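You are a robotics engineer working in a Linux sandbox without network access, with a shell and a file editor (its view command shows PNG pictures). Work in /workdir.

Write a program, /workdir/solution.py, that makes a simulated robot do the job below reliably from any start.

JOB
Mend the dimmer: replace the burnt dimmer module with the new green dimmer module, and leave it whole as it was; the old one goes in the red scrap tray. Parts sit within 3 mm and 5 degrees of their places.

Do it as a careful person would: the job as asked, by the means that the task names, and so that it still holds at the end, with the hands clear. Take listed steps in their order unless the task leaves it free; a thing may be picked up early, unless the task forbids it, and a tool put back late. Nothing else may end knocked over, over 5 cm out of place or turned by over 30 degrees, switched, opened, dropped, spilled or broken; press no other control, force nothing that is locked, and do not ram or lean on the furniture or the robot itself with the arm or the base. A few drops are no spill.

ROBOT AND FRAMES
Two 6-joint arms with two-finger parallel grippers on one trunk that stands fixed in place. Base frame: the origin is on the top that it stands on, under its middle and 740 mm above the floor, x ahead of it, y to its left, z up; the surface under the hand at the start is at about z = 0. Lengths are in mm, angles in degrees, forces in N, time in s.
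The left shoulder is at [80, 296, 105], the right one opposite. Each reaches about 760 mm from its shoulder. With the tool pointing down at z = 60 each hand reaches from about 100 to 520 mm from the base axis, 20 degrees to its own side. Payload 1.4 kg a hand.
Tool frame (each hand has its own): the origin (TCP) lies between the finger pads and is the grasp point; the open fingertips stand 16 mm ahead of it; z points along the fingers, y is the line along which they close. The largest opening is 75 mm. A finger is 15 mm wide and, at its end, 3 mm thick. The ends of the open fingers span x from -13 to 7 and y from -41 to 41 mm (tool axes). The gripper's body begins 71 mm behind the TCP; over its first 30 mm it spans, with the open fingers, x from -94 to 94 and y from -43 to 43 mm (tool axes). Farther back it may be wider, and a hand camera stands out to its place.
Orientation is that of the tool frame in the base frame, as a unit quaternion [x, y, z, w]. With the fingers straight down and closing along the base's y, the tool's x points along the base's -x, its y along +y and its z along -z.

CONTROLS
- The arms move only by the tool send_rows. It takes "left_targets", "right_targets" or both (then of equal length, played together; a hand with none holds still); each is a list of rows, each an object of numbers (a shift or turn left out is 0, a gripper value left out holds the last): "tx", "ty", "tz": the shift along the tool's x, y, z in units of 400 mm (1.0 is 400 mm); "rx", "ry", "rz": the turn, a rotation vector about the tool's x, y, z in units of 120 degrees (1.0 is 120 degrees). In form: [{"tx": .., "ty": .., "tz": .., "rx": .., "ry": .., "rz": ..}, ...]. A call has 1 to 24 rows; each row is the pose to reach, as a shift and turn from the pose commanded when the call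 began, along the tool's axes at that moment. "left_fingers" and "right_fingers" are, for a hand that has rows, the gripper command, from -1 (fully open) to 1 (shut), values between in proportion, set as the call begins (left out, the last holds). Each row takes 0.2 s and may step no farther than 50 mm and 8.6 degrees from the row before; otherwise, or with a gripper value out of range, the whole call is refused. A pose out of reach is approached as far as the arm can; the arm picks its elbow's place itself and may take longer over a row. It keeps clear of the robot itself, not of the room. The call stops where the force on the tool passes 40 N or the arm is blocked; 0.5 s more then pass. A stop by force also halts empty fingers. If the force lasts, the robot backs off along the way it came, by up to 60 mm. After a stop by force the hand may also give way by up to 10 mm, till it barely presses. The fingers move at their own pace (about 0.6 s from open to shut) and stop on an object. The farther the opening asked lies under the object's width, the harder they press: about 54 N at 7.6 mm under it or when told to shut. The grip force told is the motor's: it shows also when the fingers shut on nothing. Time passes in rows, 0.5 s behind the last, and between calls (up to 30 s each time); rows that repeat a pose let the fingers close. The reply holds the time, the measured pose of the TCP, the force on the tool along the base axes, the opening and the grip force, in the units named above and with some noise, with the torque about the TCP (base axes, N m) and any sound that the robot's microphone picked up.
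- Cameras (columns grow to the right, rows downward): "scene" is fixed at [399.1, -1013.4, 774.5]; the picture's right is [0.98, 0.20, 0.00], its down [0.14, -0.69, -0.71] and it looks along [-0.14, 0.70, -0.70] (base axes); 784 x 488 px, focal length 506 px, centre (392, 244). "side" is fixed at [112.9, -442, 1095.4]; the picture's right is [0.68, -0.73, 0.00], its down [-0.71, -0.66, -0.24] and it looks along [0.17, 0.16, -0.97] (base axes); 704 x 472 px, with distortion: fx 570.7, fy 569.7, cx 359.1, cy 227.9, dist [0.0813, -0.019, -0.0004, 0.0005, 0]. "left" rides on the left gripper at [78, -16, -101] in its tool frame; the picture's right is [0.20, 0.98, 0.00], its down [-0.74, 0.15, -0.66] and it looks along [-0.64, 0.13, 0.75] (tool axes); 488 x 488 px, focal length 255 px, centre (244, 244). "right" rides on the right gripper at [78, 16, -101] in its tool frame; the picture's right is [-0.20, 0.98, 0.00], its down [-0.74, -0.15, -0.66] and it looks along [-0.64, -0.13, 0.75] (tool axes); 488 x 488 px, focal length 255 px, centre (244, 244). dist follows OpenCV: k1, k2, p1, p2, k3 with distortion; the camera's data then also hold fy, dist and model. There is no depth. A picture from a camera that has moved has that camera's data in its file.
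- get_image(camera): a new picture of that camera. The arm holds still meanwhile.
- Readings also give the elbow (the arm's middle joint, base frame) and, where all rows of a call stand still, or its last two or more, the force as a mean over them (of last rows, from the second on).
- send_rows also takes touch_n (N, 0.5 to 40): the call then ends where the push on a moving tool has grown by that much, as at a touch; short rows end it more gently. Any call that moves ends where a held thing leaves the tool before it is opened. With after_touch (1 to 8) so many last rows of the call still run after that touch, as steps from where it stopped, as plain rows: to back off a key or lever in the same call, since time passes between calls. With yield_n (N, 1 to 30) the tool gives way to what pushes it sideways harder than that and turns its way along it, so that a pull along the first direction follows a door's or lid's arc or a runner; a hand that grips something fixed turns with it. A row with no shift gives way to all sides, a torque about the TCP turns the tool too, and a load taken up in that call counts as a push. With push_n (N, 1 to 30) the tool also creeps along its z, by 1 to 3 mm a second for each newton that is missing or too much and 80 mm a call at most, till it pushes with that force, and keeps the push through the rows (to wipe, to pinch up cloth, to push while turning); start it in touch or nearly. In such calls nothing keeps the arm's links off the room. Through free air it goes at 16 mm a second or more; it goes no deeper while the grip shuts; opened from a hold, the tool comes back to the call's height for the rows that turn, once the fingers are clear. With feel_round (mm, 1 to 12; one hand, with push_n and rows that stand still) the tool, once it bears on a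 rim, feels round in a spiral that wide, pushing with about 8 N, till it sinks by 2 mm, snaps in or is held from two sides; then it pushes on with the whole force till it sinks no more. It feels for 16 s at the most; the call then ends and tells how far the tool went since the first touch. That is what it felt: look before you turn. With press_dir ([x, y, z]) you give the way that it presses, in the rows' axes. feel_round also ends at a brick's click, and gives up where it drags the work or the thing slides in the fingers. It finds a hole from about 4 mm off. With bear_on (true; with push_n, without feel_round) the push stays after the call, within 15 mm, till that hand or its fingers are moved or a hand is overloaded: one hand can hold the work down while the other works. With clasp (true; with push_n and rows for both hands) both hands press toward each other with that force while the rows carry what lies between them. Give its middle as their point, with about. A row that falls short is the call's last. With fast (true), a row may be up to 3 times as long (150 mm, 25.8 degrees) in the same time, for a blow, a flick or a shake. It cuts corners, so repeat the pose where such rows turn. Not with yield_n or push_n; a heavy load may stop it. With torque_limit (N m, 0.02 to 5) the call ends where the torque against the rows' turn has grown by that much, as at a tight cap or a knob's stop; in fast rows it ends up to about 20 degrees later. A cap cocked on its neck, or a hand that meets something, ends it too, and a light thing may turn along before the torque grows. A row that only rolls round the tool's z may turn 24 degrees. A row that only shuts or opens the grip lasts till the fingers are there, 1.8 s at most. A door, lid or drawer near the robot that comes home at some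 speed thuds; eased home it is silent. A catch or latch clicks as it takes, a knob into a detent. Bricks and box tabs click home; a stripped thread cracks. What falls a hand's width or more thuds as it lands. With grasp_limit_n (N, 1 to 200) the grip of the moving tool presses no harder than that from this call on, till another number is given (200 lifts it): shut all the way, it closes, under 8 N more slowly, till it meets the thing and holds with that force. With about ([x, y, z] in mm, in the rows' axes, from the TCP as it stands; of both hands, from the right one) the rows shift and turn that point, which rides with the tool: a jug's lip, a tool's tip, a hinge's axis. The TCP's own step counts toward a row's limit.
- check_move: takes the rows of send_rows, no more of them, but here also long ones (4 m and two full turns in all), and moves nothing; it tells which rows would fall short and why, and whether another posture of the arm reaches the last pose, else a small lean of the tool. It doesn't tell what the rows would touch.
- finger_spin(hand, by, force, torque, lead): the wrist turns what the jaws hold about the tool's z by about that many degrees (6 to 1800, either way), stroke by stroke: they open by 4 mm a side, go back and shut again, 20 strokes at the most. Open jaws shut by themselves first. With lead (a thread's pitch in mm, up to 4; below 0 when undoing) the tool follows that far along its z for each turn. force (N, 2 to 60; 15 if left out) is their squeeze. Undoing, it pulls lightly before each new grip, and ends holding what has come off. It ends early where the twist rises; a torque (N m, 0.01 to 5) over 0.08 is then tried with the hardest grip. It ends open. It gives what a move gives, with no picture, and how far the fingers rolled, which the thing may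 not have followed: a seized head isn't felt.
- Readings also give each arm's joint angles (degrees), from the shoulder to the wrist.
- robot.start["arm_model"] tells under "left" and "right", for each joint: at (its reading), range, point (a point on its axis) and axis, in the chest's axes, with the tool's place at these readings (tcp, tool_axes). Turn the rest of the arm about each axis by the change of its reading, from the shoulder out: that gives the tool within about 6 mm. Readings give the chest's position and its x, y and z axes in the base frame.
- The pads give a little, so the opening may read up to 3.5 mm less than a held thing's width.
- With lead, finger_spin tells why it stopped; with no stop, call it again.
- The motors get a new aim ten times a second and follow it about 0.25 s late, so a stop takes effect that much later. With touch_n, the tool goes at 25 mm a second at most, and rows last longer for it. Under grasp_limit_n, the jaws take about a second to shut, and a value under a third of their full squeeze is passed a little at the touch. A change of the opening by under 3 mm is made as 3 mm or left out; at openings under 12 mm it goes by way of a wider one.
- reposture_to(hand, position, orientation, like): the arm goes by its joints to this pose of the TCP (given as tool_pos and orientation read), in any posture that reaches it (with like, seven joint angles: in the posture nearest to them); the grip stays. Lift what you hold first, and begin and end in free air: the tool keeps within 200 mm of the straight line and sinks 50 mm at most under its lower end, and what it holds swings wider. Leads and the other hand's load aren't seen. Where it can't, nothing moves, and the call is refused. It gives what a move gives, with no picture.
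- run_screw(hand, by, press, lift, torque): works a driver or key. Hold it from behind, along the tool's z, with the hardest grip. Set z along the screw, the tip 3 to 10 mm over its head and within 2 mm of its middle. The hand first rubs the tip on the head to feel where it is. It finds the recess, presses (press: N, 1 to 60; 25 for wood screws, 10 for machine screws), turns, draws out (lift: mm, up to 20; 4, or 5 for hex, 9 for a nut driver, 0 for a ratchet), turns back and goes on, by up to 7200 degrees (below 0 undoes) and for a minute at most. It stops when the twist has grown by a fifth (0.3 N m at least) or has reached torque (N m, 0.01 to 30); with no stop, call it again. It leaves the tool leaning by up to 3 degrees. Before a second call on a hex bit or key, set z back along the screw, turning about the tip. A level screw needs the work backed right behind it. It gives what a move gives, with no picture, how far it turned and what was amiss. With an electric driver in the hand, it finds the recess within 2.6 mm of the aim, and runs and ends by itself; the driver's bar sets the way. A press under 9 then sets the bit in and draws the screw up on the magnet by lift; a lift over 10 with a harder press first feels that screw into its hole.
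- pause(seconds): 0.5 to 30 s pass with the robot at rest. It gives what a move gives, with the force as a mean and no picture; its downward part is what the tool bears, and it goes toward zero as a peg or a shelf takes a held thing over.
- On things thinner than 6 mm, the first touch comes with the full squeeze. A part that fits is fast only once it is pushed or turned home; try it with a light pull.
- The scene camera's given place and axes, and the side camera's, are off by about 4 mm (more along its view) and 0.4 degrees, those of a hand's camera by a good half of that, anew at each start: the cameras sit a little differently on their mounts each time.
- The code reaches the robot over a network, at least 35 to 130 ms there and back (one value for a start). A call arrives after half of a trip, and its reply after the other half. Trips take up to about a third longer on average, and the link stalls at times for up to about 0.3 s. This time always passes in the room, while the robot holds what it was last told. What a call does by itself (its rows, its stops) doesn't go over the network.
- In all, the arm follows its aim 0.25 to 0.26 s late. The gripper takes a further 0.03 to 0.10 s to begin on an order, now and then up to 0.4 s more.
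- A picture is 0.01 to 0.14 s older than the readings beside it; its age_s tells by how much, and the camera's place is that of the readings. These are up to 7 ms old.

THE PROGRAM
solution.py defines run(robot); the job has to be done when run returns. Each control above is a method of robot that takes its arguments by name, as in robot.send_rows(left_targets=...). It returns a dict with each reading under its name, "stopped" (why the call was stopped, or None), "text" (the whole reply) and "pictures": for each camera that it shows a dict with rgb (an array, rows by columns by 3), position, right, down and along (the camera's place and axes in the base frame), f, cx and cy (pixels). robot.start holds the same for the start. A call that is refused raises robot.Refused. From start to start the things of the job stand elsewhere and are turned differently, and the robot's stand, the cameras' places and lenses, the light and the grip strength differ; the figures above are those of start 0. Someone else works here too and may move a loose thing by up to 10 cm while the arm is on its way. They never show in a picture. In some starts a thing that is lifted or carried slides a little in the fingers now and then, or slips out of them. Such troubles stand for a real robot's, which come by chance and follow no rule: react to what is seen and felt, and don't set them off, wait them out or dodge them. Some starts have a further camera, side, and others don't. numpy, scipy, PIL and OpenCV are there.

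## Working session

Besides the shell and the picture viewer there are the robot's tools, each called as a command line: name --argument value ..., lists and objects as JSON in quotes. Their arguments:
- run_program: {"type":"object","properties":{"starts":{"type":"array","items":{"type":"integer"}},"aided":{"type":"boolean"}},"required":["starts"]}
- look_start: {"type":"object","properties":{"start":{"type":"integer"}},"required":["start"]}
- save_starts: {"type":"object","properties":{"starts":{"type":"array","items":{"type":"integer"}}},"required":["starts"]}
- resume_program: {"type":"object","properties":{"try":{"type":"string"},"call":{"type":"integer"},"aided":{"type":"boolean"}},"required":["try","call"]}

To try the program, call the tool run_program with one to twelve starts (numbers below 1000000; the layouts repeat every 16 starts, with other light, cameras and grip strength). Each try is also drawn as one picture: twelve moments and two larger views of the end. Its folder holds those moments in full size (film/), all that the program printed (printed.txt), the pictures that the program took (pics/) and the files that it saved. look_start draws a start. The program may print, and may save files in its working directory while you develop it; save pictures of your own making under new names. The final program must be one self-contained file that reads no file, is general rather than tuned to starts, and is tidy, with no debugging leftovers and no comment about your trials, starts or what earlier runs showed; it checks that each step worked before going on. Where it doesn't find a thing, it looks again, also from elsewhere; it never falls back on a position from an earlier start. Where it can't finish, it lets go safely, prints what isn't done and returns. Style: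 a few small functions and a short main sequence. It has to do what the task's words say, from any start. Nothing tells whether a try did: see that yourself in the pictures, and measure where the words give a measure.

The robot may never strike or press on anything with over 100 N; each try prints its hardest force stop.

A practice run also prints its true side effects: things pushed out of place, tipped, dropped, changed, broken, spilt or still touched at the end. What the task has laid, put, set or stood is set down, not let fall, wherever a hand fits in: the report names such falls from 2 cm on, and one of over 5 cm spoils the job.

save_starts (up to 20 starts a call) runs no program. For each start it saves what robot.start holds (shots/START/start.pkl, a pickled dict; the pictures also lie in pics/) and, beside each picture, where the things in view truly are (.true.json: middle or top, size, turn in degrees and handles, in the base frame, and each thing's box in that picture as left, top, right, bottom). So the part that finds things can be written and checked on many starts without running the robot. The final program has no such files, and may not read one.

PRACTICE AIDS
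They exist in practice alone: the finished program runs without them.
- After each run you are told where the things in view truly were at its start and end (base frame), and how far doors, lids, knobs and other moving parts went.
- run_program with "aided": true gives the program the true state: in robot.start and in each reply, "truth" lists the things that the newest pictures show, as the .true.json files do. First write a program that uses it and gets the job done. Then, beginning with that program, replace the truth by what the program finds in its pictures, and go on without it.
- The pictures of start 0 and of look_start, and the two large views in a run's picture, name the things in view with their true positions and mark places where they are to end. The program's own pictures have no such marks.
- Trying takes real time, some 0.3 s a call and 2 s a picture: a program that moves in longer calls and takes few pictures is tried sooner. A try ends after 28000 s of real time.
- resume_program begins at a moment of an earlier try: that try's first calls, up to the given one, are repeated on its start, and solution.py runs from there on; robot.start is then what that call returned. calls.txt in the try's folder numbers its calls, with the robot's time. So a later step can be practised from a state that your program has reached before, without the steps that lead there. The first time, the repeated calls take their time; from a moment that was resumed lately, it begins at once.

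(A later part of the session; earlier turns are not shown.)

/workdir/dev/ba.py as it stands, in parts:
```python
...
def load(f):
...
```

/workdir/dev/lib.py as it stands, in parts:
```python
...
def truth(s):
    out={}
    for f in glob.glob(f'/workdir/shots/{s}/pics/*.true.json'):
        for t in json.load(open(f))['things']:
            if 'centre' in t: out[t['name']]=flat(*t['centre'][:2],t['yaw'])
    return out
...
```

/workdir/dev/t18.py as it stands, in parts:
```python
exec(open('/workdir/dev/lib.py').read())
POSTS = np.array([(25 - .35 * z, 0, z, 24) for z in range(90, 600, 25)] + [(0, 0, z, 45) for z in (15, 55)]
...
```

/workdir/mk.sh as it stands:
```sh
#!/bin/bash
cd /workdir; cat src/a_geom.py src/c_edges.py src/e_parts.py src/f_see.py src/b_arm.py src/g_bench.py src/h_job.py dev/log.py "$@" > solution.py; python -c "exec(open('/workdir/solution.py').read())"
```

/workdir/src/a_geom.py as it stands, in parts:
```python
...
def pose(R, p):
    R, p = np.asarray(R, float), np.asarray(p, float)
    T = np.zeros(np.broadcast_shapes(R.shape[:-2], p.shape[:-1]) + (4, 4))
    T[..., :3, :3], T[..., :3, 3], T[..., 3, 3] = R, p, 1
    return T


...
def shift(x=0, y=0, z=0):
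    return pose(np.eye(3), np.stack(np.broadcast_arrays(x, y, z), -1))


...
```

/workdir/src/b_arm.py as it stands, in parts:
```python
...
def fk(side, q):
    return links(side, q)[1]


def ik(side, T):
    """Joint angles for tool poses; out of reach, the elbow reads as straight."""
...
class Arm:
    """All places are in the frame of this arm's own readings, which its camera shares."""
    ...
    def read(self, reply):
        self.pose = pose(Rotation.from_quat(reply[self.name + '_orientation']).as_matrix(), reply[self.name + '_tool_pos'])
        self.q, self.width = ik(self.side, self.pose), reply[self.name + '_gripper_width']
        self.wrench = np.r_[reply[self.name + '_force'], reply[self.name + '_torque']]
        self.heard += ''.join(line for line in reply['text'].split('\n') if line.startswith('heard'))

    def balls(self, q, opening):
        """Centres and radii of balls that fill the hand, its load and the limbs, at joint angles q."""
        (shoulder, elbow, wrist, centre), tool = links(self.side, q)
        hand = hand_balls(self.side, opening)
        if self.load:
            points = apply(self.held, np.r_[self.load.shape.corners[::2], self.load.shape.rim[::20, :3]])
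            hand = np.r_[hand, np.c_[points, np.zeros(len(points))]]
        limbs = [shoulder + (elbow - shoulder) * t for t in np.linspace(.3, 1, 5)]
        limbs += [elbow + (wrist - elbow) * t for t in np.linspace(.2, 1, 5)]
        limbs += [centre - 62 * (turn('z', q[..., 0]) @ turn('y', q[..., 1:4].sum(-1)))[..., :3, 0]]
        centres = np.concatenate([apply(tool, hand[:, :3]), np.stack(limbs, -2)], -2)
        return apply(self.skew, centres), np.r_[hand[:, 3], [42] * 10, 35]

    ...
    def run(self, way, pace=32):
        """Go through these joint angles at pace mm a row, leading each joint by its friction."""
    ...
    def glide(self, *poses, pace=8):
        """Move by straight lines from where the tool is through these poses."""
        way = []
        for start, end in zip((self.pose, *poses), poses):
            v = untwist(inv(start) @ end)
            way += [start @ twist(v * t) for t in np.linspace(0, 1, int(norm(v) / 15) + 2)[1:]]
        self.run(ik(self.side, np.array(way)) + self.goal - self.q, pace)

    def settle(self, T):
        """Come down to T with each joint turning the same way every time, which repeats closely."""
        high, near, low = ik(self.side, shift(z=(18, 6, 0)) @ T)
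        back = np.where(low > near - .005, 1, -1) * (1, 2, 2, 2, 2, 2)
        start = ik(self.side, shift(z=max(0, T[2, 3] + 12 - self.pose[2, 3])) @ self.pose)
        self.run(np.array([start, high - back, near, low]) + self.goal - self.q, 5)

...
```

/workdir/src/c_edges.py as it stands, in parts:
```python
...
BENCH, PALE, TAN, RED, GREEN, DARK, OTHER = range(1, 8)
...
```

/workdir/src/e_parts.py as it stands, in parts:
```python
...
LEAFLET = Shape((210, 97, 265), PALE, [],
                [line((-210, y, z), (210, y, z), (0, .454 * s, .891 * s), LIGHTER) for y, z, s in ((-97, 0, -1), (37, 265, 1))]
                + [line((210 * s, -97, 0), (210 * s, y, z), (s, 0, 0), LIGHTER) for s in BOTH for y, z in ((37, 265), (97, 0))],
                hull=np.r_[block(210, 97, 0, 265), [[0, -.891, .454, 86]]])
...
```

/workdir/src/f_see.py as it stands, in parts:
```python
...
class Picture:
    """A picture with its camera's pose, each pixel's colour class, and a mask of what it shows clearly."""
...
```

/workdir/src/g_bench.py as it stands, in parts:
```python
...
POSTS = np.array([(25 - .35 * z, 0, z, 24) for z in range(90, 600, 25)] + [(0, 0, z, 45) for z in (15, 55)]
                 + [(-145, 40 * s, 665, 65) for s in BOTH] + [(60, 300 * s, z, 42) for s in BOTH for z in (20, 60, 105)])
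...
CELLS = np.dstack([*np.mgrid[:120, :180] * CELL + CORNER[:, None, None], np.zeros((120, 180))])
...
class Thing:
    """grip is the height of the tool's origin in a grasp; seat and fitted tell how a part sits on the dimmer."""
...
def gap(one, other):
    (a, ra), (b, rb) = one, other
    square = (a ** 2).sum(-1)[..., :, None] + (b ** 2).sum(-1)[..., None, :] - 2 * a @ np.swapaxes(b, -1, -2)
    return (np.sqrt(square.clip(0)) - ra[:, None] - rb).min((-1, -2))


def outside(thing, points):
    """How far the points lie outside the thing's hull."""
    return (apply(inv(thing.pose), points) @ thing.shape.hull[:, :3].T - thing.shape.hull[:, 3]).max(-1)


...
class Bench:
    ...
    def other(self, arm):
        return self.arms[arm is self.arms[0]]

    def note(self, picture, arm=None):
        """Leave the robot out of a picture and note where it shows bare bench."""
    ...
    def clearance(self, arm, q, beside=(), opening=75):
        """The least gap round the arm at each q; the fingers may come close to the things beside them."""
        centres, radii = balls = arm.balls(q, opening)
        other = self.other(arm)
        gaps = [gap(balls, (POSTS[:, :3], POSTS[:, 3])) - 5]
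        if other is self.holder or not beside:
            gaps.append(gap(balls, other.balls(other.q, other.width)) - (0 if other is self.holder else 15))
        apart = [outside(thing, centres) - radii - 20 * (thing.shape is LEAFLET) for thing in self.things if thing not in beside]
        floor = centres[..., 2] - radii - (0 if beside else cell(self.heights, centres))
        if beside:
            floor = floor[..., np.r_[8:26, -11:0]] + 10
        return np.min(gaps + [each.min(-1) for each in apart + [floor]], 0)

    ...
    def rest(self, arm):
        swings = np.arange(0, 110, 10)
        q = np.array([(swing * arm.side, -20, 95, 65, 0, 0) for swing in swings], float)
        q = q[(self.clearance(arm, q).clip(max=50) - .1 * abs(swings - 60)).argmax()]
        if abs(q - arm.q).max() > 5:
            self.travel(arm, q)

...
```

```bash
cd /workdir; cat src/h_job.py
```

```text
# ---------------------------------------------------------------- the job

GRASPS = [(turn('z', yaw) @ turn('y', lean) @ DOWN, lean) for lean in (0, -20, -35, -45) for yaw in (0, 180)]
HOLDS = np.array([(end @ shift(62, 0, EAR) @ turn('z', toward) @ turn('y', lean) @ turn('z', spin) @ DOWN @ shift(3, 0, -16))
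                  for end in (np.eye(4), HALF) for toward in (-30, -10, 10, 30) for lean in (25, 32, 40)
                  for spin in (-110, -90, -70, -50, 50, 70, 90, 110)])


def tipped(x, y, z, rise):
    """A module with its lowest corner (x, y, z) from its seat's far corner, and the opposite sides raised."""
    corner = NEW.size * (1, 1, 0)
    slope = np.degrees(rise / 2 / corner[:2])
    return shift(*corner + (x, y, z)) @ turn('x', -slope[1]) @ turn('y', slope[0]) @ shift(*-corner)


class Job(Bench):
    def __init__(self, robot):
        super().__init__(robot)
        self.dimmer, self.tray = Thing('dimmer', WHOLE, EAR + 24), Thing('scrap tray', TRAY)
        self.knob = Thing('knob', KNOB, 21, KNOB_SEAT, WHOLE)
        self.cover = Thing('cover', COVER, 24, EAR, COVERED)
        self.old = Thing('burnt module', OLD, 26, FLOOR, BASE.under(OLD, FLOOR))
        self.new = Thing('new module', NEW, 26, FLOOR, BASE.under(NEW, FLOOR))
        self.stack([self.old, self.cover, self.knob])
        self.home = self.worker = None

    def stack(self, parts):
        self.parts, self.dimmer.shape = parts, parts[-1].fitted if parts else BASE

    def carrier(self, thing):
        return next((arm for arm in self.arms if arm.load is thing), None)

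    def support(self, thing):
        """What has to be seen in order to grasp a thing, and the thing's pose on that."""
        return (self.dimmer, shift(z=thing.seat)) if thing in self.parts else (thing, np.eye(4))

    def grasps(self, thing, arms, leaning=False):
        """Each way to hold a thing: arm, tool pose on the thing, and a toll for leaning."""
        return [(arm, shift(z=thing.grip + .05 * abs(lean)) @ grasp, .4 * abs(lean))
                for arm in arms for grasp, lean in GRASPS if leaning or not lean]

    def choose(self, thing, goals, beside):
        """The best arm and grasp, if possible one that also serves at one of the goals."""
        seen, on = self.support(thing)
        arms = [self.other(self.holder)] if self.holder else self.arms
        options = []
        for arm, grasp, toll in self.grasps(thing, arms, self.tray in beside):
            here = self.room(arm, (level(seen.pose) @ on @ grasp)[None], [seen])[0]
            there = self.room(arm, goals @ grasp, [thing] + beside).max()
            if here > -15 and slack(ik(arm.side, level(seen.pose) @ on @ grasp)) > 2:
                options.append(((min(here, there) if there > 0 else here - 60) - toll + 3 * (arm is self.worker), arm, grasp))
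        if not options:
            raise Lost(seen)
        log('choose', thing.name, [(round(o[0]), o[1].name) for o in options])
        return max(options, key=lambda option: option[0])[1:]

    def station(self):
        """Where one hand can hold the base down by an ear while the other works on it: in place if possible."""
        here = level(self.dimmer.pose)
        for places, wanted in ((here[None], 14), (np.r_[here[None], self.free_places(self.dimmer, 20, 35)], 5)):
            options = []
            for worker, holder in (self.arms, self.arms[::-1]):
                for grasp, _ in GRASPS[:2]:
                    room = self.room(worker, places @ shift(z=30) @ grasp, [self.dimmer])
                    able = np.random.default_rng(0).permutation(np.flatnonzero(room > wanted))[:150]
                    q = ik(holder.side, places[able, None] @ HOLDS)
                    pairs = np.random.default_rng(0).permutation(np.argwhere(slack(q) > 10))[:1500]
                    if len(pairs):
                        at, holds, q = able[pairs[:, 0]], HOLDS[pairs[:, 1]], q[tuple(pairs.T)]
                        work = worker.balls(ik(worker.side, places[at] @ shift(z=[[30], [70], [110]]) @ grasp), 75)
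                        merit = np.min([room[at], self.clearance(holder, q, [self.dimmer], 0), 2 * slack(q),
                                        gap(work, holder.balls(q, 0)).min(0)], 0).clip(max=30)
                        merit -= 40 * (.9 + holds[:, 2, 2]).clip(0) + .02 * norm(places[at, :2, 3] - here[:2, 3], axis=1)
                        merit -= .03 * abs(heading(inv(here) @ places[at]))
                        best = merit.argmax()
                        options.append((merit[best], places[at[best]], holder, holds[best]))
            log('station', [(round(o[0]), untwist(o[1])[[0, 1, 5]], o[2].name) for o in options])
            if options and max(option[0] for option in options) > wanted:
                return max(options, key=lambda option: option[0])[1:]
        raise Trouble('no place where both hands can work on the dimmer')

    def hold(self):
        """Press the base down by an ear, after moving the dimmer to where that can be done."""
        if self.holder:
            return
        if self.home is None:
            arm, grasp = self.choose(self.dimmer, level(self.dimmer.pose)[None], [])
            self.use(arm)
            self.locate(arm, self.dimmer, shift(z=VIEW_HEIGHT - self.dimmer.grip) @ grasp)
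            self.home = level(self.dimmer.pose)
        place, arm, hold = self.station()
        if self.carrier(self.dimmer) or norm(untwist(inv(place) @ level(self.dimmer.pose))) > 1:
            self.move(self.dimmer, place)
        self.use(arm)
        self.travel(arm, level(self.dimmer.pose) @ shift(z=70) @ hold)
        arm.grip(0)
        self.locate(arm, self.dimmer, shift(z=70) @ hold)
        self.descend(arm, self.dimmer, shift(z=-2) @ hold)
        for force in (5, 14, 28, 30):
            arm.press(force, (self.dimmer.pose @ hold @ shift(-3, 0, 16))[:3, 3])
        self.holder, self.ear = arm, inv(self.dimmer.pose) @ arm.pose
        if not self.spot(self.look(arm), self.dimmer, 30) or norm((inv(self.dimmer.pose) @ arm.pose - hold)[:3, 3]) > 7:
            raise Trouble("the holding hand is not on the base's ear")
        log('hold', untwist(inv(hold) @ inv(self.dimmer.pose) @ arm.pose), arm.wrench)
        self.ear = inv(self.dimmer.pose) @ arm.pose

    def let_go(self):
        arm, self.holder = self.holder, None
        if arm:
            arm.skew = np.eye(4)
            arm.press(8, (arm.pose @ shift(-3, 0, 16))[:3, 3])
            arm.relax()
            arm.glide(shift(z=70) @ arm.pose, pace=12)
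            arm.grip(75)

    def descend(self, arm, thing, tool):
        """Come down to this tool pose on a thing, with a last look from just above."""
        if self.holder:
            self.holder.skew = thing.pose @ self.ear @ inv(self.holder.pose)
        if norm((thing.pose @ tool - arm.pose)[:2, 3]) > 12:
            self.travel(arm, shift(z=arm.pose[2, 3] - (thing.pose @ tool)[2, 3]) @ thing.pose @ tool)
        for _ in range(3):
            arm.glide(thing.pose @ shift(z=26) @ tool, pace=12)
            if not self.spot(self.look(arm), thing):
                raise Trouble(f'the {thing.name} is not where it was seen')
            miss = untwist(inv(arm.pose) @ thing.pose @ shift(z=26) @ tool)
            log('  descend miss', miss)
            if norm(miss[:2]) < 5 and abs(miss[5]) < 4:
                return arm.glide(thing.pose @ shift(z=20) @ tool, thing.pose @ tool)
            if norm(miss[:2]) > 12:
                break
        raise Trouble(f'the {thing.name} has moved')

    def take(self, thing, goals, beside):
        """Grasp a thing and lift it, pulling it off if it sits on the dimmer."""
        arm, grasp = self.choose(thing, goals, beside)
        seen, on = self.support(thing)
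        self.worker = arm
        self.use(arm)
        self.locate(arm, seen, shift(z=VIEW_HEIGHT - (on @ grasp)[2, 3]) @ on @ grasp)
        self.descend(arm, seen, on @ grasp)
        arm.grip(0)
        log('take', thing.name, arm.name, arm.width, untwist(inv(grasp) @ inv(seen.pose @ on) @ arm.pose))
        if abs(arm.width + 1 - 2 * thing.shape.size[1]) > 4:
            raise Trouble(f'the grasp of the {thing.name} failed')
        start, thing.pose = arm.pose, seen.pose @ on
        if thing in self.parts:
            if thing not in (self.old, self.new):
                self.pull(arm, thing)
            self.stack(self.parts[:-1])
        else:
            self.things.remove(thing)
        arm.load, arm.held = thing, inv(start) @ thing.pose
        lift = max(35, self.dimmer.shape.size[2] + 15 - on[2, 3]) if seen is not thing else 35
        arm.glide(shift(z=max(lift, arm.pose[2, 3] - start[2, 3])) @ start)
        self.look(arm)
        return arm

    def pull(self, arm, thing):
        start, arm.heard = arm.pose, ''
        for height in range(7, 85, 7):
            arm.run([ik(arm.side, shift(z=height) @ start)], 4)
            log('  pull', height, (arm.pose - start)[:3, 3], arm.wrench[:3], self.holder.wrench[:3], arm.heard)
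            if 'pop' in arm.heard:
                return
            if arm.wrench[2] < -32 or arm.pose[2, 3] > start[2, 3] + 28:
                break
        arm.run([ik(arm.side, start)], 4)
        raise Trouble(f'the {thing.name} did not come off')

    def release(self, arm):
        """Let go of the load and rise; returns it."""
        thing = arm.load
        arm.relax()
        thing.pose = arm.pose @ arm.held
        arm.grip(min(75, arm.width + 18))
        arm.load = None
        arm.glide(shift(z=20) @ arm.pose, shift(z=max(30, VIEW_HEIGHT - arm.pose[2, 3])) @ arm.pose, pace=12)
        arm.grip(75)
        return thing

    def set_down(self, arm, place, lift=35):
        """Carry the load over this place, lower it until it stands, and let go."""
        tool = place @ inv(arm.held)
        self.travel(arm, shift(z=lift) @ tool)
        arm.glide(shift(z=10) @ tool)
        for _ in range(8):
            height = arm.pose[2, 3]
            arm.run([ik(arm.side, shift(z=-6) @ fk(arm.side, arm.goal))], 3)
            log('  lower', (arm.pose - tool)[:3, 3], arm.wrench[:3])
            if height - arm.pose[2, 3] < 3:
                break
        self.things.append(self.release(arm))

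    def park(self, arm, goals, beside):
        """Set the load down near by, where an arm can take it on to one of the goals."""
        thing, grasp = arm.load, inv(arm.held)
        thing.pose = level(arm.pose @ arm.held)
        places = self.free_places(thing, 30 if thing is self.dimmer else 45)
        merit = self.room(arm, places @ grasp, [thing])
        places, merit = places[merit > 0], merit[merit > 0]
        arm.load, holder, self.holder = None, self.holder, None
        onward = [np.minimum(self.room(then, places @ tool, [thing]), room) - toll
                  for then, tool, toll in self.grasps(thing, self.arms, self.tray in beside)
                  for room in [self.room(then, goals @ tool, [thing] + beside).max()] if room > 0]
        arm.load, self.holder = thing, holder
        if not len(places) or not onward:
            raise Trouble(f'no place for the {thing.name}')
        merit = merit.clip(max=30) + np.max(onward, 0).clip(max=25) + 100 * (np.max(onward, 0) > -15)
        merit -= .05 * norm(places[:, :2, 3] - thing.pose[:2, 3], axis=1) + .03 * abs(heading(inv(thing.pose) @ places))
        log('park', thing.name, merit.max(), untwist(places[merit.argmax()]))
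        self.set_down(arm, places[merit.argmax()])

    def bring(self, thing, goals, beside):
        """Get a thing into a hand that reaches one of the goals, if need be by way of the bench."""
        for _ in range(3):
            arm = self.carrier(thing) or self.take(thing, goals, beside)
            self.let_go()
            self.use(arm)
            room = self.room(arm, goals @ inv(arm.held), [thing] + beside)
            if room.max() > 0:
                return arm, (room.clip(max=25) - np.linspace(0, 5, len(goals))).argmax()
            self.park(arm, goals, beside)
        raise Trouble(f'no arm can bring the {thing.name} to its place')

    def move(self, thing, place):
        arm, _ = self.bring(thing, place[None], [])
        self.set_down(arm, place)

    def take_off(self, part):
        seat = lambda: (level(self.dimmer.pose) @ shift(z=part.seat))[None]
        if part in self.parts:
            self.hold()
            self.take(part, seat(), [self.dimmer])
        if self.carrier(part):
            self.park(self.carrier(part), seat(), [self.dimmer])

    def scrap(self):
        """Take the burnt module out and set it down in the tray."""
        spots = shift(z=FLOOR) @ turn('z', [0, 180, 90, 270, 30, 150, 210, 330, 60, 120, 240, 300])
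        arm, best = self.bring(self.old, level(self.tray.pose) @ spots, [self.tray])
        self.locate(arm, self.tray, shift(z=50) @ spots[best] @ inv(arm.held))
        self.set_down(arm, self.tray.pose @ spots[best], 45)
        picture = self.look(arm)
        on_top = picture.classes(self.old.pose, OLD.rim[:, :3] * (.6, .6, 0) + (0, 0, 18))
        if np.isin(on_top, (RED, BENCH)).mean() > .4 or not self.spot(picture, self.tray, 30) or outside(self.tray, self.old.pose[None, :3, 3] + (0, 0, 10)) > -5:
            raise Trouble('the burnt module is not in the tray')
        self.things.remove(self.old)

    def offset(self, arm):
        """The pose of the load relative to the dimmer, from a new picture."""
        picture = self.look(arm)
        found, share = best_fit(picture, self.dimmer.shape, self.dimmer.pose, doubt=(10, 10, 10, .4, .4, 3))
        if share > .7:
            self.dimmer.pose = found
        elif not self.spot(picture, self.dimmer):
            raise Trouble('the dimmer is not where it was seen')
        log('  offset', share, untwist(inv(self.dimmer.pose) @ arm.pose @ arm.held), arm.wrench[:3], picture=(picture, self.dimmer.shape, found))
        return inv(self.dimmer.pose) @ arm.pose @ arm.held

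    def insert(self, arm, way, tolerance, entered):
        """Line the load up at the first pose of the way, follow the rest, and try again until it has entered."""
        bias = np.zeros(2)
        for _ in range(8):
            hover, gain = shift(*bias) @ way[0], 1
            arm.settle(self.dimmer.pose @ hover @ inv(arm.held))
            for _ in range(6):
                miss = untwist(inv(self.offset(arm)) @ hover)
                if norm(miss[:2]) < tolerance and abs(miss[2]) < 1.5 and abs(miss[5]) < 1:
                    break
                arm.settle(arm.pose @ arm.held @ twist(miss * gain) @ inv(arm.held))
                gain = 1 if norm(miss[:3]) > 4 else .7
            arm.glide(*(self.dimmer.pose @ shift(*bias) @ T @ inv(arm.held) for T in way[1:]), pace=3)
            reached = self.offset(arm)
            if reached[2, 3] < entered:
                return
            bias = (bias - .4 * reached[:2, 3]).clip(-1.5, 1.5)
            arm.relax()
        raise Trouble(f'the {arm.load.name} does not go in')

    def snap(self, arm):
        arm.heard = ''
        for force in (6, 12, 18, 23, 27, 31, 34):
            arm.press(force, (arm.pose @ arm.held)[:3, 3])
            log('  press', force, arm.wrench[:3], arm.heard)
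            if 'snap' in arm.heard:
                return arm.press(6, (arm.pose @ arm.held)[:3, 3])
        arm.press(6, (arm.pose @ arm.held)[:3, 3])
        raise Trouble(f'the {arm.load.name} did not snap home')

    def put_on(self, part):
        """Fit a part to the dimmer and check that it sits in its place."""
        if part not in self.parts:
            seats = shift(z=part.seat) @ turn('z', [0, 180] if part is self.new else [0])
            arm, best = self.bring(part, level(self.dimmer.pose) @ seats, [self.dimmer])
            self.locate(arm, self.dimmer, shift(z=self.dimmer.shape.size[2] + 22 - part.seat) @ seats[best] @ inv(arm.held))
            self.travel(arm, self.dimmer.pose @ shift(z=self.dimmer.shape.size[2] + 18 - part.seat) @ seats[best] @ inv(arm.held))
            if part is self.new:
                facing = turn('z', 180 * (arm.held[0, 0] > 0))
                way = [(-3, -3, RIM + 4, 6), (-3, -3, RIM - 3, 6), (2, 1.5, RIM - 3, 6), (5, 3.5, RIM - 4, 3),
                       (7, 5, RIM - 5, 0), (7, 5, RIM - 10, 0)]
                self.insert(arm, [seats[best] @ shift(z=-FLOOR) @ facing @ tipped(*step) @ facing for step in way], 1.5, RIM - 3)
            else:
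                way, entered = ((SHAFT + 2, SHAFT - 6), SHAFT - 3) if part is self.knob else ((RIM + 10, RIM - 6), RIM - 1.5)
                self.insert(arm, [shift(z=z) for z in way], .6, entered)
                self.snap(arm)
            self.release(arm)
            self.stack(self.parts + [part])
        self.check(part)

    def check(self, part):
        arm = self.worker
        self.use(arm)
        self.locate(arm, self.dimmer, inv(level(self.dimmer.pose)) @ arm.pose)
        seat = self.dimmer.pose @ shift(z=part.seat)
        found, share = best_fit(arm.picture, part.shape, seat)
        log('check', part.name, share, untwist(inv(seat) @ found), picture=(arm.picture, part.shape, found))

    def put_back(self):
        if self.carrier(self.dimmer) or norm(untwist(inv(self.home) @ level(self.dimmer.pose))) > 25:
            self.move(self.dimmer, self.home)

    def recover(self):
        """After a mishap: ease off, lift the working hand, and note a load that has been lost."""
        for arm in self.arms:
            if arm is self.holder:
                continue
            if arm.load and arm.width < 2 * arm.load.shape.size[1] - 6:
                arm.load.pose = level(arm.pose @ arm.held)
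                self.things.append(arm.load)
                arm.load = None
            if arm.pose[2, 3] < VIEW_HEIGHT - 15:
                arm.relax()
                if not arm.load:
                    arm.grip(75)
                arm.glide(shift(z=VIEW_HEIGHT - arm.pose[2, 3]) @ arm.pose)
            if not arm.load:
                arm.grip(75)
        self.let_go()

    def attempt(self, step, *things):
        for tries_left in range(4, -1, -1):
            try:
                return step(*things)
            except Trouble as trouble:
                print('trouble:', trouble)
                if not tries_left:
                    raise
                self.recover()
                if isinstance(trouble, Lost):
                    self.sweep(trouble.thing)

    def finish(self):
        """Set down whatever is held and take both hands away."""
        self.recover()
        for arm in self.arms:
            if arm.load:
                self.park(arm, (arm.pose @ arm.held)[None], [])
        for arm in self.arms:
            self.rest(arm)


def run(robot):
    job = Job(robot)
    steps = [('find the things', job.survey, [job.tray, job.dimmer, job.new]),
             ('take the knob off', job.take_off, job.knob),
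             ('take the cover off', job.take_off, job.cover),
             ('put the burnt module in the tray', job.scrap),
             ('fit the new module', job.put_on, job.new),
             ('fit the cover', job.put_on, job.cover),
             ('fit the knob', job.put_on, job.knob),
             ('put the dimmer back', job.put_back)]
    try:
        while steps:
            log('STEP', steps[0][0])
            job.attempt(*steps[0][1:])
            steps.pop(0)
    except Trouble:
        print('not done:', ', '.join(step[0] for step in steps))
    job.finish()
```

```bash
cd /workdir; ./mk.sh
```

```text
(no output)
```

run_program --starts '[12]'

```text
start 12: the program ran to its end; ended at 52 s after 21 calls; force stops 0; side effects: none; picture: runs/024_start12/film.png
truly, at the start (base frame, mm): dimmer base middle [313.0, -82.0, 6.0], turned -32.0 degrees; green dimmer module middle [258.0, -452.0, 20.0], turned -61.0 degrees; dimmer cover middle [313.0, -82.0, 21.0], turned -32.0 degrees; dimmer knob middle [313.0, -82.0, 43.0], turned -32.0 degrees; red scrap tray top [344.0, 306.0, 4.0], turned -51.0 degrees; scrap tray middle [344.0, 306.0, 15.0], turned -51.0 degrees; masking tape middle [698.0, 290.0, 13.0], turned -6.0 degrees; leaflet middle [591.0, -30.0, 133.0], turned -104.0 degrees; bench bin middle [718.0, 470.0, 30.0], turned -92.0 degrees; bench bin middle [718.0, -530.0, 30.0], turned -88.0 degrees
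truly, at the end (base frame, mm): dimmer base middle [313.0, -82.0, 6.0], turned -32.0 degrees; green dimmer module middle [258.0, -452.0, 20.0], turned -61.0 degrees; dimmer cover middle [313.0, -82.0, 21.0], turned -32.0 degrees; dimmer knob middle [313.0, -82.0, 43.0], turned -32.0 degrees; red scrap tray top [344.0, 306.0, 4.0], turned -51.0 degrees; scrap tray middle [344.0, 306.0, 15.0], turned -51.0 degrees
STEP find the things 
  travel left spread 20 least -14.33 ends -14.33 
  travel right spread 20 least -14.35 ends -14.35 
survey leaflet 1.03 [ 591.16  -24.83    0.     -0.     -0.   -103.6 ] 
survey scrap tray 0.65 [335.73 315.11   0.     0.     0.   -52.32] 
survey dimmer 0.87 [310.46 -74.3    0.     0.     0.   -32.33] 
survey new module 1.0 [ 246.66 -447.09    0.      0.      0.    -60.21] 
STEP take the knob off 
choose dimmer [(-62, 'right'), (-63, 'right')] 
  travel right spread 20 least -14.59 ends -14.59 
  spot dimmer 0.95 [310.34 -75.96   3.46   1.72   0.75 -33.57] [p0]
station [] 
station [] 
trouble: no place where both hands can work on the dimmer
station [] 
station [] 
trouble: no place where both hands can work on the dimmer
station [] 
station [] 
trouble: no place where both hands can work on the dimmer
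station [] 
station [] 
trouble: no place where both hands can work on the dimmer
station [] 
station [] 
trouble: no place where both hands can work on the dimmer
not done: take the knob off, take the cover off, put the burnt module in the tray, fit the new module, fit the cover, fit the knob, put the dimmer back
  travel right spread 20 least -14.24 ends -14.24
```

```bash
cd /workdir; sed -i 's/for t in np.linspace(.3, 1, 5)\]/for t in np.linspace(.55, 1, 4)]/; s/\[42\] \* 10, 35/[42] * 9, 35/' src/b_arm.py; sed -i 's/np.r_\[8:26, -11:0\]/np.r_[8:26, -10:0]/' src/g_bench.py; ls shots/12 shots/12/pics; cat shots/12/pics/*scene*.true.json | head -60; python - <<'E'
import pickle
d=pickle.load(open('/workdir/shots/12/start.pkl','rb')); print(d.keys())
E
```

```text
shots/12:
pics
start.pkl

shots/12/pics:
000_left.json
000_left.png
000_left.true.json
000_right.json
000_right.png
000_right.true.json
000_scene.json
000_scene.png
000_scene.true.json
000_side.json
000_side.png
000_side.true.json
{"time_s": 0.0, "things": [{"name": "dimmer base", "centre": [313.0, -82.0, 6.0], "size": [146.0, 59.0, 12.0], "yaw": -32.0, "tilt": 0, "foot_top_z": [0.0, 12.0], "box": [363, 266, 451, 311]}, {"name": "green dimmer module", "centre": [258.0, -452.0, 20.0], "size": [58.0, 38.0, 39.0], "yaw": -61.0, "tilt": 0, "foot_top_z": [0.0, 39.0], "box": [570, 407, 617, 442]}, {"name": "dimmer cover", "centre": [313.0, -82.0, 21.0], "size": [105.0, 59.0, 25.0], "yaw": -32.0, "tilt": 0, "foot_top_z": [8.0, 33.0], "box": [373, 258, 442, 305]}, {"name": "dimmer knob", "centre": [313.0, -82.0, 43.0], "size": [32.0, 32.0, 18.0], "yaw": -32.0, "tilt": 0, "foot_top_z": [34.0, 52.0], "box": [398, 262, 417, 282]}, {"name": "red scrap tray", "top": [344.0, 306.0, 4.0], "size": [116.0, 86.0], "yaw": -51.0},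 {"name": "scrap tray", "centre": [344.0, 306.0, 15.0], "size": [130.0, 100.0, 30.0], "yaw": -51.0, "tilt": 0, "foot_top_z": [0.0, 30.0], "box": [229, 171, 300, 213]}, {"name": "masking tape", "centre": [698.0, 290.0, 13.0], "size": [112.0, 112.0, 25.0], "yaw": -6.0, "tilt": 0, "foot_top_z": [0.0, 25.0], "box": [355, 109, 394, 142]}, {"name": "leaflet", "centre": [591.0, -30.0, 133.0], "size": [420.0, 193.0, 265.0], "yaw": -104.0, "tilt": 0, "foot_top_z": [0.0, 265.0], "box": [369, 38, 570, 268]}, {"name": "bench bin", "centre": [718.0, 470.0, 30.0], "size": [160.0, 120.0, 60.0], "yaw": -92.0, "tilt": 0, "foot_top_z": [0.0, 60.0], "box": [304, 65, 368, 120]}, {"name": "bench bin", "centre": [718.0, -530.0, 30.0], "size": [160.0, 120.0, 60.0], "yaw": -88.0, "tilt": 0, "foot_top_z": [0.0, 60.0], "box": [690, 214, 784, 305]}]}dict_keys(['stopped', 'text', 'clock', 'left_tool_pos', 'left_orientation', 'left_force', 'left_torque', 'left_gripper_width', 'left_gripper_force', 'left_joint angles', 'left_elbow', 'right_tool_pos', 'right_orientation', 'right_force', 'right_torque', 'right_gripper_width', 'right_gripper_force', 'right_joint angles', 'right_elbow', 'chest position', 'chest axes', 'pictures', 'arm_model'])
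```

```bash
cd /workdir; cat > dev/dry.py <<'E'
"""Kinematic dry run of the planning, with true places."""
exec(open('/workdir/dev/lib.py').read())
import sys
V='-v' in sys.argv
def log(*a,picture=None):
    if V or a[0] in ('station','park','choose'): print('   ',*[round(x,2) if isinstance(x,float) else x for x in a])
class Fake:
    class Refused(Exception): pass
    def __init__(s,n):
        s.start=pickle.load(open(f'/workdir/shots/{n}/start.pkl','rb')); s.rows=0
    def reposture_to(s,**k): return s.start
def send(self,rows,**o):
    self.robot.rows+=len(rows)+3
    T=fk(self.side,self.goal)
    if self.load and (T@self.held)[2,3]<0: T=shift(z=-(T@self.held)[2,3])@T
    self.pose=self.aim=T; self.q=ik(self.side,T)
    if not o:
        q=np.array(rows); g=gap(self.balls(q,self.width),J.other(self).balls(J.other(self).q,J.other(self).width)).min()
        h=gap(self.balls(q,self.width),(POSTS[:,:3],POSTS[:,3])).min()
        l=(outside(J.things[0],self.balls(q,self.width)[0])-self.balls(q,self.width)[1]).min()
        J.least=np.minimum(J.least,[g,h,l])
Arm.send=send
def grip(self,opening):
    self.width=opening
    if opening==0 and J.want is not None: self.width=2*J.want.shape.size[1]-1
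Arm.grip=grip
Arm.press=lambda self,f,p:None
class Pic:
    def classes(s,T,p): return np.full(len(p),DARK)
class Dry(Job):
    want=None; least=np.full(3,999.)
    def survey(self,wanted):
        t=truth(self.n)
        for c in ('scene','side')[:1 if '-noside' in sys.argv else 2]: self.note(Picture(self.robot.start['pictures'][c]))
        for a in self.arms: self.note(a.picture,a)
        leaf=Thing('leaflet',LEAFLET); leaf.pose=t['leaflet']; self.things=[leaf]
        for a in self.arms: a.run([np.r_[a.q[0], -20, 95, 65, 0, 0]]); self.rest(a)
        self.tray.pose,self.dimmer.pose,self.new.pose=t['scrap tray'],t['dimmer base'],t['green dimmer module']
        self.things+=wanted
        self.bare|=(np.min([outside(x,CELLS) for x in self.things],0)>35)&(CELLS[...,0]>90)&(CELLS[...,0]<600)&(abs(CELLS[...,1])<620)&(np.hypot(CELLS[...,0]-60,abs(CELLS[...,1])-300)>70)
        self.note(Picture(self.robot.start['pictures']['scene']))
    def look(self,arm): return Pic()
    def spot(self,p,t,span=0): return True
    def take(self,thing,*a):
        self.want=thing; r=super().take(thing,*a); self.want=None; return r
    def pull(self,arm,thing): arm.glide(shift(z=10)@arm.pose)
    def offset(self,arm): return inv(self.dimmer.pose)@arm.pose@arm.held
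    def snap(self,arm): pass
    def check(self,part): pass
    def insert(self,arm,way,*a):
        arm.settle(self.dimmer.pose@way[0]@inv(arm.held)); arm.glide(*(self.dimmer.pose@T@inv(arm.held) for T in way[1:]),pace=3)
def mk(robot):
    global J
    J=Dry(robot); J.n=n; return J
Job0=Job
for n in [int(a) for a in sys.argv[1:] if a.isdigit()] or range(16):
    print('== layout',n); t0=time.time(); r=Fake(n); Job=mk; run(r); Job=Job0
    print('   rows',r.rows,'sim s',r.rows*.2,'cpu',round(time.time()-t0,1),'least arm/post/leaflet',J.least)
E
python dev/dry.py 12 -v
```

```text
== layout 12
    STEP find the things
      travel left spread 20 least 50.63 ends 50.63
      travel right spread 20 least 50.63 ends 50.63
    STEP take the knob off
    choose dimmer [(34, 'right'), (39, 'right')]
      travel right spread 20 least 41.0 ends 41.0
    station [(22, array([313., -82., -32.]), 'left'), (6, array([313., -82., -32.]), 'left')]
      travel right spread 20 least 41.0 ends 41.0
      travel left spread 12 least 16.33 ends 16.33
      travel left spread 20 least 23.23 ends 23.23
      descend miss [ 0.  0.  0.  0.  0. -0.]
    hold [-0.44 -1.21  1.53  0.    0.    0.  ] [-0.6  -0.2   0.4   0.02 -0.05 -0.01]
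    choose knob [(34, 'right'), (-69, 'right')]
      travel right spread 20 least 41.0 ends 41.0
      descend miss [-0.  0. -0. -0. -0.  0.]
    take knob right 31.0 [ 0. -0.  0.  0.  0. -0.]
    park knob 146.83 [ 300. -210.    0.   -0.   -0.  -90.]
      travel right spread 12 least 34.06 ends 35.0
      lower [0. 0. 4.] [1.5 0.  0.3]
      lower [0. 0. 0.] [1.5 0.  0.3]
      lower [0. 0. 0.] [1.5 0.  0.3]
    STEP take the cover off
    choose cover [(33, 'right'), (-71, 'right')]
      travel right spread 20 least 55.51 ends 55.51
      descend miss [ 0. -0. -0.  0.  0.  0.]
    take cover right 58.0 [ 0. -0.  0. -0. -0. -0.]
    park cover 141.63 [ 390. -330.    0.    0.    0.  -45.]
      travel right spread 12 least 15.0 ends 15.0
      lower [ 0. -0.  4.] [1.5 0.  0.3]
      lower [ 0. -0.  0.] [1.5 0.  0.3]
      lower [ 0. -0.  0.] [1.5 0.  0.3]
    STEP put the burnt module in the tray
    choose burnt module [(-29, 'right'), (-72, 'right'), (-54, 'right'), (-57, 'right'), (-59, 'right'), (-78, 'right')]
      travel right spread 12 least 28.34 ends 50.0
      descend miss [ 0. -0. -0. -0. -0.  0.]
    take burnt module right 37.0 [ 0.  0. -0.  0.  0. -0.]
      travel left spread 0 least -6.06 ends -3.17
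    park burnt module 147.14 [ 180. -150.    0.    0.    0.  -45.]
      travel right spread 20 least 27.0 ends 27.0
      lower [0. 0. 4.] [1.5 0.  0.3]
      lower [0. 0. 0.] [1.5 0.  0.3]
      lower [-0.  0.  0.] [1.5 0.  0.3]
    choose burnt module [(32, 'left'), (20, 'left'), (12, 'left'), (-23, 'right'), (-21, 'right'), (-45, 'right'), (-33, 'right'), (-55, 'right'), (-75, 'right')]
      travel right spread 20 least 50.63 ends 50.63
      travel left spread 20 least 50.63 ends 50.63
      descend miss [-0. -0. -0.  0. -0. -0.]
    take burnt module left 37.0 [ 0.  0. -0. -0.  0.  0.]
      travel left spread 20 least 24.0 ends 24.0
      travel left spread 20 least 19.0 ends 19.0
      lower [-0. -0.  4.] [-0.6 -0.2  0.4]
      lower [-0. -0. -2.] [-0.6 -0.2  0.4]
      lower [-0. -0. -4.] [-0.6 -0.2  0.4]
    STEP fit the new module
    choose new module [(39, 'right')]
      travel left spread 20 least 50.63 ends 50.63
      travel right spread 20 least 50.63 ends 50.63
      descend miss [0. 0. 0. 0. 0. 0.]
    take new module right 37.0 [-0. -0.  0. -0. -0. -0.]
      travel right spread 12 least 22.0 ends 22.0
      travel right spread 20 least 18.0 ends 18.0
    STEP fit the cover
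    choose cover [(33, 'right')]
      travel right spread 0 least 25.17 ends 50.0
      descend miss [ 0.  0. -0.  0.  0.  0.]
    take cover right 58.0 [-0.  0.  0. -0. -0.  0.]
      travel right spread 6 least 22.0 ends 22.0
      travel right spread 20 least 18.0 ends 18.0
    STEP fit the knob
    choose knob [(37, 'right'), (24, 'right')]
      travel right spread 20 least 55.51 ends 55.51
      descend miss [-0.  0.  0. -0.  0. -0.]
    take knob right 31.0 [ 0.  0.  0. -0.  0. -0.]
      travel right spread 12 least 22.0 ends 22.0
      travel right spread 20 least 18.0 ends 18.0
    STEP put the dimmer back
      travel right spread 20 least 41.0 ends 41.0
   rows 1296 sim s 259.2 cpu 2.1 least arm/post/leaflet [ 9.24 55.37 46.86]
```

```bash
cd /workdir; ./mk.sh; python dev/dry.py 2>&1 | cut -c1-220
```

```text
== layout 0
trouble: the dimmer is not where it was expected
    choose dimmer [(26, 'right')]
    station []
    station [(0, array([210., 180.,  40.]), 'right'), (3, array([210., 330., -80.]), 'right'), (18, array([ 390., -270.,  -80.]), 'left'), (10, array([ 300., -210.,  120.]), 'left')]
    choose dimmer [(26, 'right')]
    choose knob [(39, 'right'), (-66, 'right')]
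    park knob 147.05 [ 360. -420.    0.   -0.   -0.  -90.]
    choose cover [(33, 'right'), (-71, 'right')]
    park cover 141.22 [ 210. -450.    0.    0.    0.  -45.]
    choose burnt module [(-29, 'right'), (-72, 'right'), (-54, 'right'), (-57, 'right'), (-59, 'right'), (-64, 'right'), (-78, 'right')]
trouble: no clear way for the left arm
trouble: no clear way for the left arm
trouble: no clear way for the left arm
trouble: no clear way for the left arm
trouble: no clear way for the left arm
not done: put the burnt module in the tray, fit the new module, fit the cover, fit the knob, put the dimmer back
    park burnt module 137.23 [ 300. -120.    0.    0.    0.  -45.]
Traceback (most recent call last):
  File "/workdir/dev/dry.py", line 57, in <module>
    print('== layout',n); t0=time.time(); r=Fake(n); Job=mk; run(r); Job=Job0
                                                             ~~~^^^
  File "<string>", line 382, in run
  File "<string>", line 362, in finish
  File "<string>", line 146, in rest
  File "<string>", line 138, in travel
Trouble: no clear way for the left arm
```

run_program --starts '[12]'

```text
start 12: the program crashed; ended at 408 s after 203 calls; force stops 0; side effects: none; picture: runs/025_start12/film.png
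truly, at the start (base frame, mm): dimmer base middle [313.0, -82.0, 6.0], turned -32.0 degrees; green dimmer module middle [258.0, -452.0, 20.0], turned -61.0 degrees; dimmer cover middle [313.0, -82.0, 21.0], turned -32.0 degrees; dimmer knob middle [313.0, -82.0, 43.0], turned -32.0 degrees; red scrap tray top [344.0, 306.0, 4.0], turned -51.0 degrees; scrap tray middle [344.0, 306.0, 15.0], turned -51.0 degrees; masking tape middle [698.0, 290.0, 13.0], turned -6.0 degrees; leaflet middle [591.0, -30.0, 133.0], turned -104.0 degrees; bench bin middle [718.0, 470.0, 30.0], turned -92.0 degrees; bench bin middle [718.0, -530.0, 30.0], turned -88.0 degrees
truly, at the end (base frame, mm): dimmer base middle [317.0, -96.0, 6.0], turned -40.0 degrees; green dimmer module middle [258.0, -452.0, 20.0], turned -61.0 degrees; dimmer cover middle [317.0, -96.0, 21.0], turned -40.0 degrees; dimmer knob middle [317.0, -96.0, 43.0], turned -26.0 degrees; red scrap tray top [344.0, 306.0, 4.0], turned -51.0 degrees; leaflet middle [591.0, -30.0, 133.0], turned -104.0 degrees; scrap tray middle [344.0, 306.0, 15.0], turned -51.0 degrees
 
trouble: the knob did not come off
station [(22, array([315.15, -85.84, -37.53]), 'left'), (5, array([315.15, -85.84, -37.53]), 'left')] 
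  travel right spread 20 least 10.57 ends 10.57 
  travel left spread 20 least 12.49 ends 12.49 
  travel left spread 20 least 16.34 ends 16.34 
  spot dimmer 0.98 [ 309.61 -108.45   14.41   -1.48   -1.88  -38.58] [p21]
  travel left spread 20 least 10.38 ends 10.38 
  spot dimmer 0.97 [ 306.38 -109.27   13.56   -2.55   -1.43  -38.95] [p22]
  descend miss [-1.46 -0.28 -2.32 -0.1  -1.07 -0.95] 
  spot dimmer 0.93 [ 298.11 -108.55   -1.92   -2.21    0.44  -39.91] [p23]
hold [-1.08  1.6   0.54  0.47  0.04 -0.14] [ 1.6  -0.7  29.6  -0.1  -0.3   0.01] 
choose knob [(42, 'right'), (-67, 'right')] 
  travel right spread 20 least 41.36 ends 41.36 
  spot dimmer 0.9 [314.48 -87.68   3.02   0.98   1.38 -39.09] [p24]
  travel right spread 20 least 34.23 ends 34.23 
  spot dimmer 0.99 [316.07 -88.81   2.96   1.39   0.95 -39.26] [p25]
  descend miss [-0.05  2.65 -3.8  -1.   -0.08  0.12] 
take knob right 30.5 [ 2.1   1.2  -0.3  -0.44  0.51 -0.  ] 
  pull 7 [-1.3  0.   1. ] [-2.5 -0.6 -7.7] [ 1.6 -0.7 29.6]  
  pull 14 [-2.3 -0.2  2.6] [ -2.   -0.7 -10.2] [ 1.6 -0.7 29.6]  
  pull 21 [-3.6  0.5  7.3] [ -3.2   0.8 -11.6] [ 1.6 -0.7 29.6]  
  pull 28 [-5.8  1.9 12.2] [ -3.8   0.1 -12.6] [ 1.6 -0.7 29.6]  
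  pull 35 [-8.2  3.7 16.9] [ -4.6   0.8 -13.6] [ 1.6 -0.7 29.6]  
  pull 42 [-10.2   5.   20.2] [ -4.8   0.3 -14.7] [ 1.6 -0.7 29.6]  
  pull 49 [-13.3   6.4  25.1] [ -6.    2.3 -18.6] [ 1.6 -0.7 29.6]  
  pull 56 [-15.2   7.1  28.5] [ -6.8   2.3 -18. ] [ 1.6 -0.7 29.6]  
trouble: the knob did not come off
not done: take the knob off, take the cover off, put the burnt module in the tray, fit the new module, fit the cover, fit the knob, put the dimmer back
  travel left spread 0 least -28.39 ends 7.51 
Traceback (most recent call last):
  File "solution.py", line 1051, in run
    job.finish()
    ~~~~~~~~~~^^
  File "solution.py", line 1031, in finish
    self.rest(arm)
    ~~~~~~~~~^^^^^
  File "solution.py", line 609, in rest
    self.travel(arm, q)
    ~~~~~~~~~~~^^^^^^^^
  File "solution.py", line 601, in travel
    raise Trouble(f'no clear way for the {arm.name} arm')
<run_path>.Trouble: no clear way for the left arm
```

```bash
cd /workdir; head -50 runs/025_start12/printed.txt; grep -n trouble runs/025_start12/printed.txt
```

```text
STEP find the things 
  travel left spread 20 least 50.54 ends 50.54 
  travel right spread 20 least 50.52 ends 50.52 
survey leaflet 1.02 [ 590.57  -24.76    0.     -0.     -0.   -103.7 ] 
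survey scrap tray 0.65 [335.97 315.65   0.     0.     0.   -52.35] 
survey dimmer 0.86 [310.04 -73.89   0.     0.     0.   -31.95] 
survey new module 0.99 [ 246.52 -447.02    0.      0.      0.    119.16] 
STEP take the knob off 
choose dimmer [(34, 'right'), (38, 'right')] 
  travel right spread 20 least 33.0 ends 33.0 
  spot dimmer 0.98 [306.03 -76.79   1.74   1.28   1.97 -33.49] [p0]
station [(22, array([306.03, -76.79, -33.48]), 'left'), (6, array([306.03, -76.79, -33.48]), 'left')] 
  travel right spread 20 least 40.7 ends 40.7 
  travel left spread 6 least 18.46 ends 18.46 
  travel left spread 20 least 18.34 ends 18.34 
  spot dimmer 0.98 [303.36 -99.62  12.26  -2.16  -1.65 -33.6 ] [p1]
  travel left spread 20 least 13.87 ends 13.87 
  spot dimmer 0.93 [301.93 -98.64  12.46  -2.87  -1.01 -33.78] [p2]
  descend miss [-0.65  1.32 -0.65 -0.15 -1.08 -0.68] 
  spot dimmer 0.93 [296.71 -97.25  -2.41  -2.46   0.55 -34.08] [p3]
hold [-0.63 -0.43 -1.    0.63 -0.36  0.25] [ 0.   -2.4  31.   -0.11 -0.27  0.03] 
choose knob [(38, 'right'), (-68, 'right')] 
  travel right spread 20 least 41.64 ends 41.64 
  spot dimmer 0.89 [310.91 -76.63   3.28   1.31   1.17 -33.62] [p4]
  travel right spread 20 least 35.87 ends 35.87 
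  spot dimmer 1.0 [311.16 -75.99   3.05   1.66   0.78 -33.5 ] [p5]
  descend miss [ 1.33  0.91 -0.89 -0.73  0.34  0.22] 
take knob right 31.0 [ 1.22  0.54 -0.64  0.06  0.49  0.22] 
  pull 7 [-1.4 -0.7  1. ] [-2.2 -1.6 -7.7] [ 0.  -2.4 31. ]  
  pull 14 [-2.4 -0.5  4. ] [-2.2 -1.9 -9.6] [ 0.  -2.4 31. ]  
  pull 21 [-4.   0.4  9.1] [-2.8 -0.2 -9.4] [ 0.  -2.4 31. ]  
  pull 28 [-6.7  2.3 14.5] [ -3.6   0.6 -11.7] [ 0.  -2.4 31. ]  
  pull 35 [-9.8  3.7 19. ] [ -4.    0.2 -11.9] [ 0.  -2.4 31. ]  
  pull 42 [-12.7   5.4  23.5] [ -5.2   0.8 -13.9] [ 0.  -2.4 31. ]  
  pull 49 [-15.6   6.9  27.4] [ -5.7   0.8 -15.4] [ 0.  -2.4 31. ]  
  pull 56 [-17.7   7.7  30.5] [ -6.5   2.1 -17.2] [ 0.  -2.4 31. ]  
trouble: the knob did not come off
station [(22, array([311.16, -75.99, -33.49]), 'left'), (6, array([311.16, -75.99, -33.49]), 'left')] 
  travel right spread 20 least 9.31 ends 9.31 
  travel left spread 20 least 10.77 ends 10.77 
  travel left spread 20 least 17.12 ends 17.12 
  spot dimmer 0.96 [ 306.86 -100.09   13.36   -1.69   -1.61  -34.66] [p6]
  travel left spread 20 least 11.73 ends 11.73 
  spot dimmer 0.96 [ 303.44 -100.74   12.65   -2.41   -1.23  -35.  ] [p7]
  descend miss [-0.9  -2.5  -2.36  0.2  -1.03 -0.28] 
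  spot dimmer 0.92 [ 296.47 -101.04   -1.96   -2.39    0.43  -35.72] [p8]
hold [-0.4  -0.76 -1.19  0.92 -0.28  0.26] [ 0.5  -0.1  29.4  -0.17 -0.28  0.05] 
choose knob [(42, 'right'), (-65, 'right')] 
  travel right spread 20 least 41.26 ends 41.26 
  spot dimmer 0.91 [312.03 -79.22   3.33   1.05   1.01 -35.  ] [p9]
37:trouble: the knob did not come off
62:trouble: the knob did not come off
88:trouble: the knob did not come off
114:trouble: the knob did not come off
140:trouble: the knob did not come off
```

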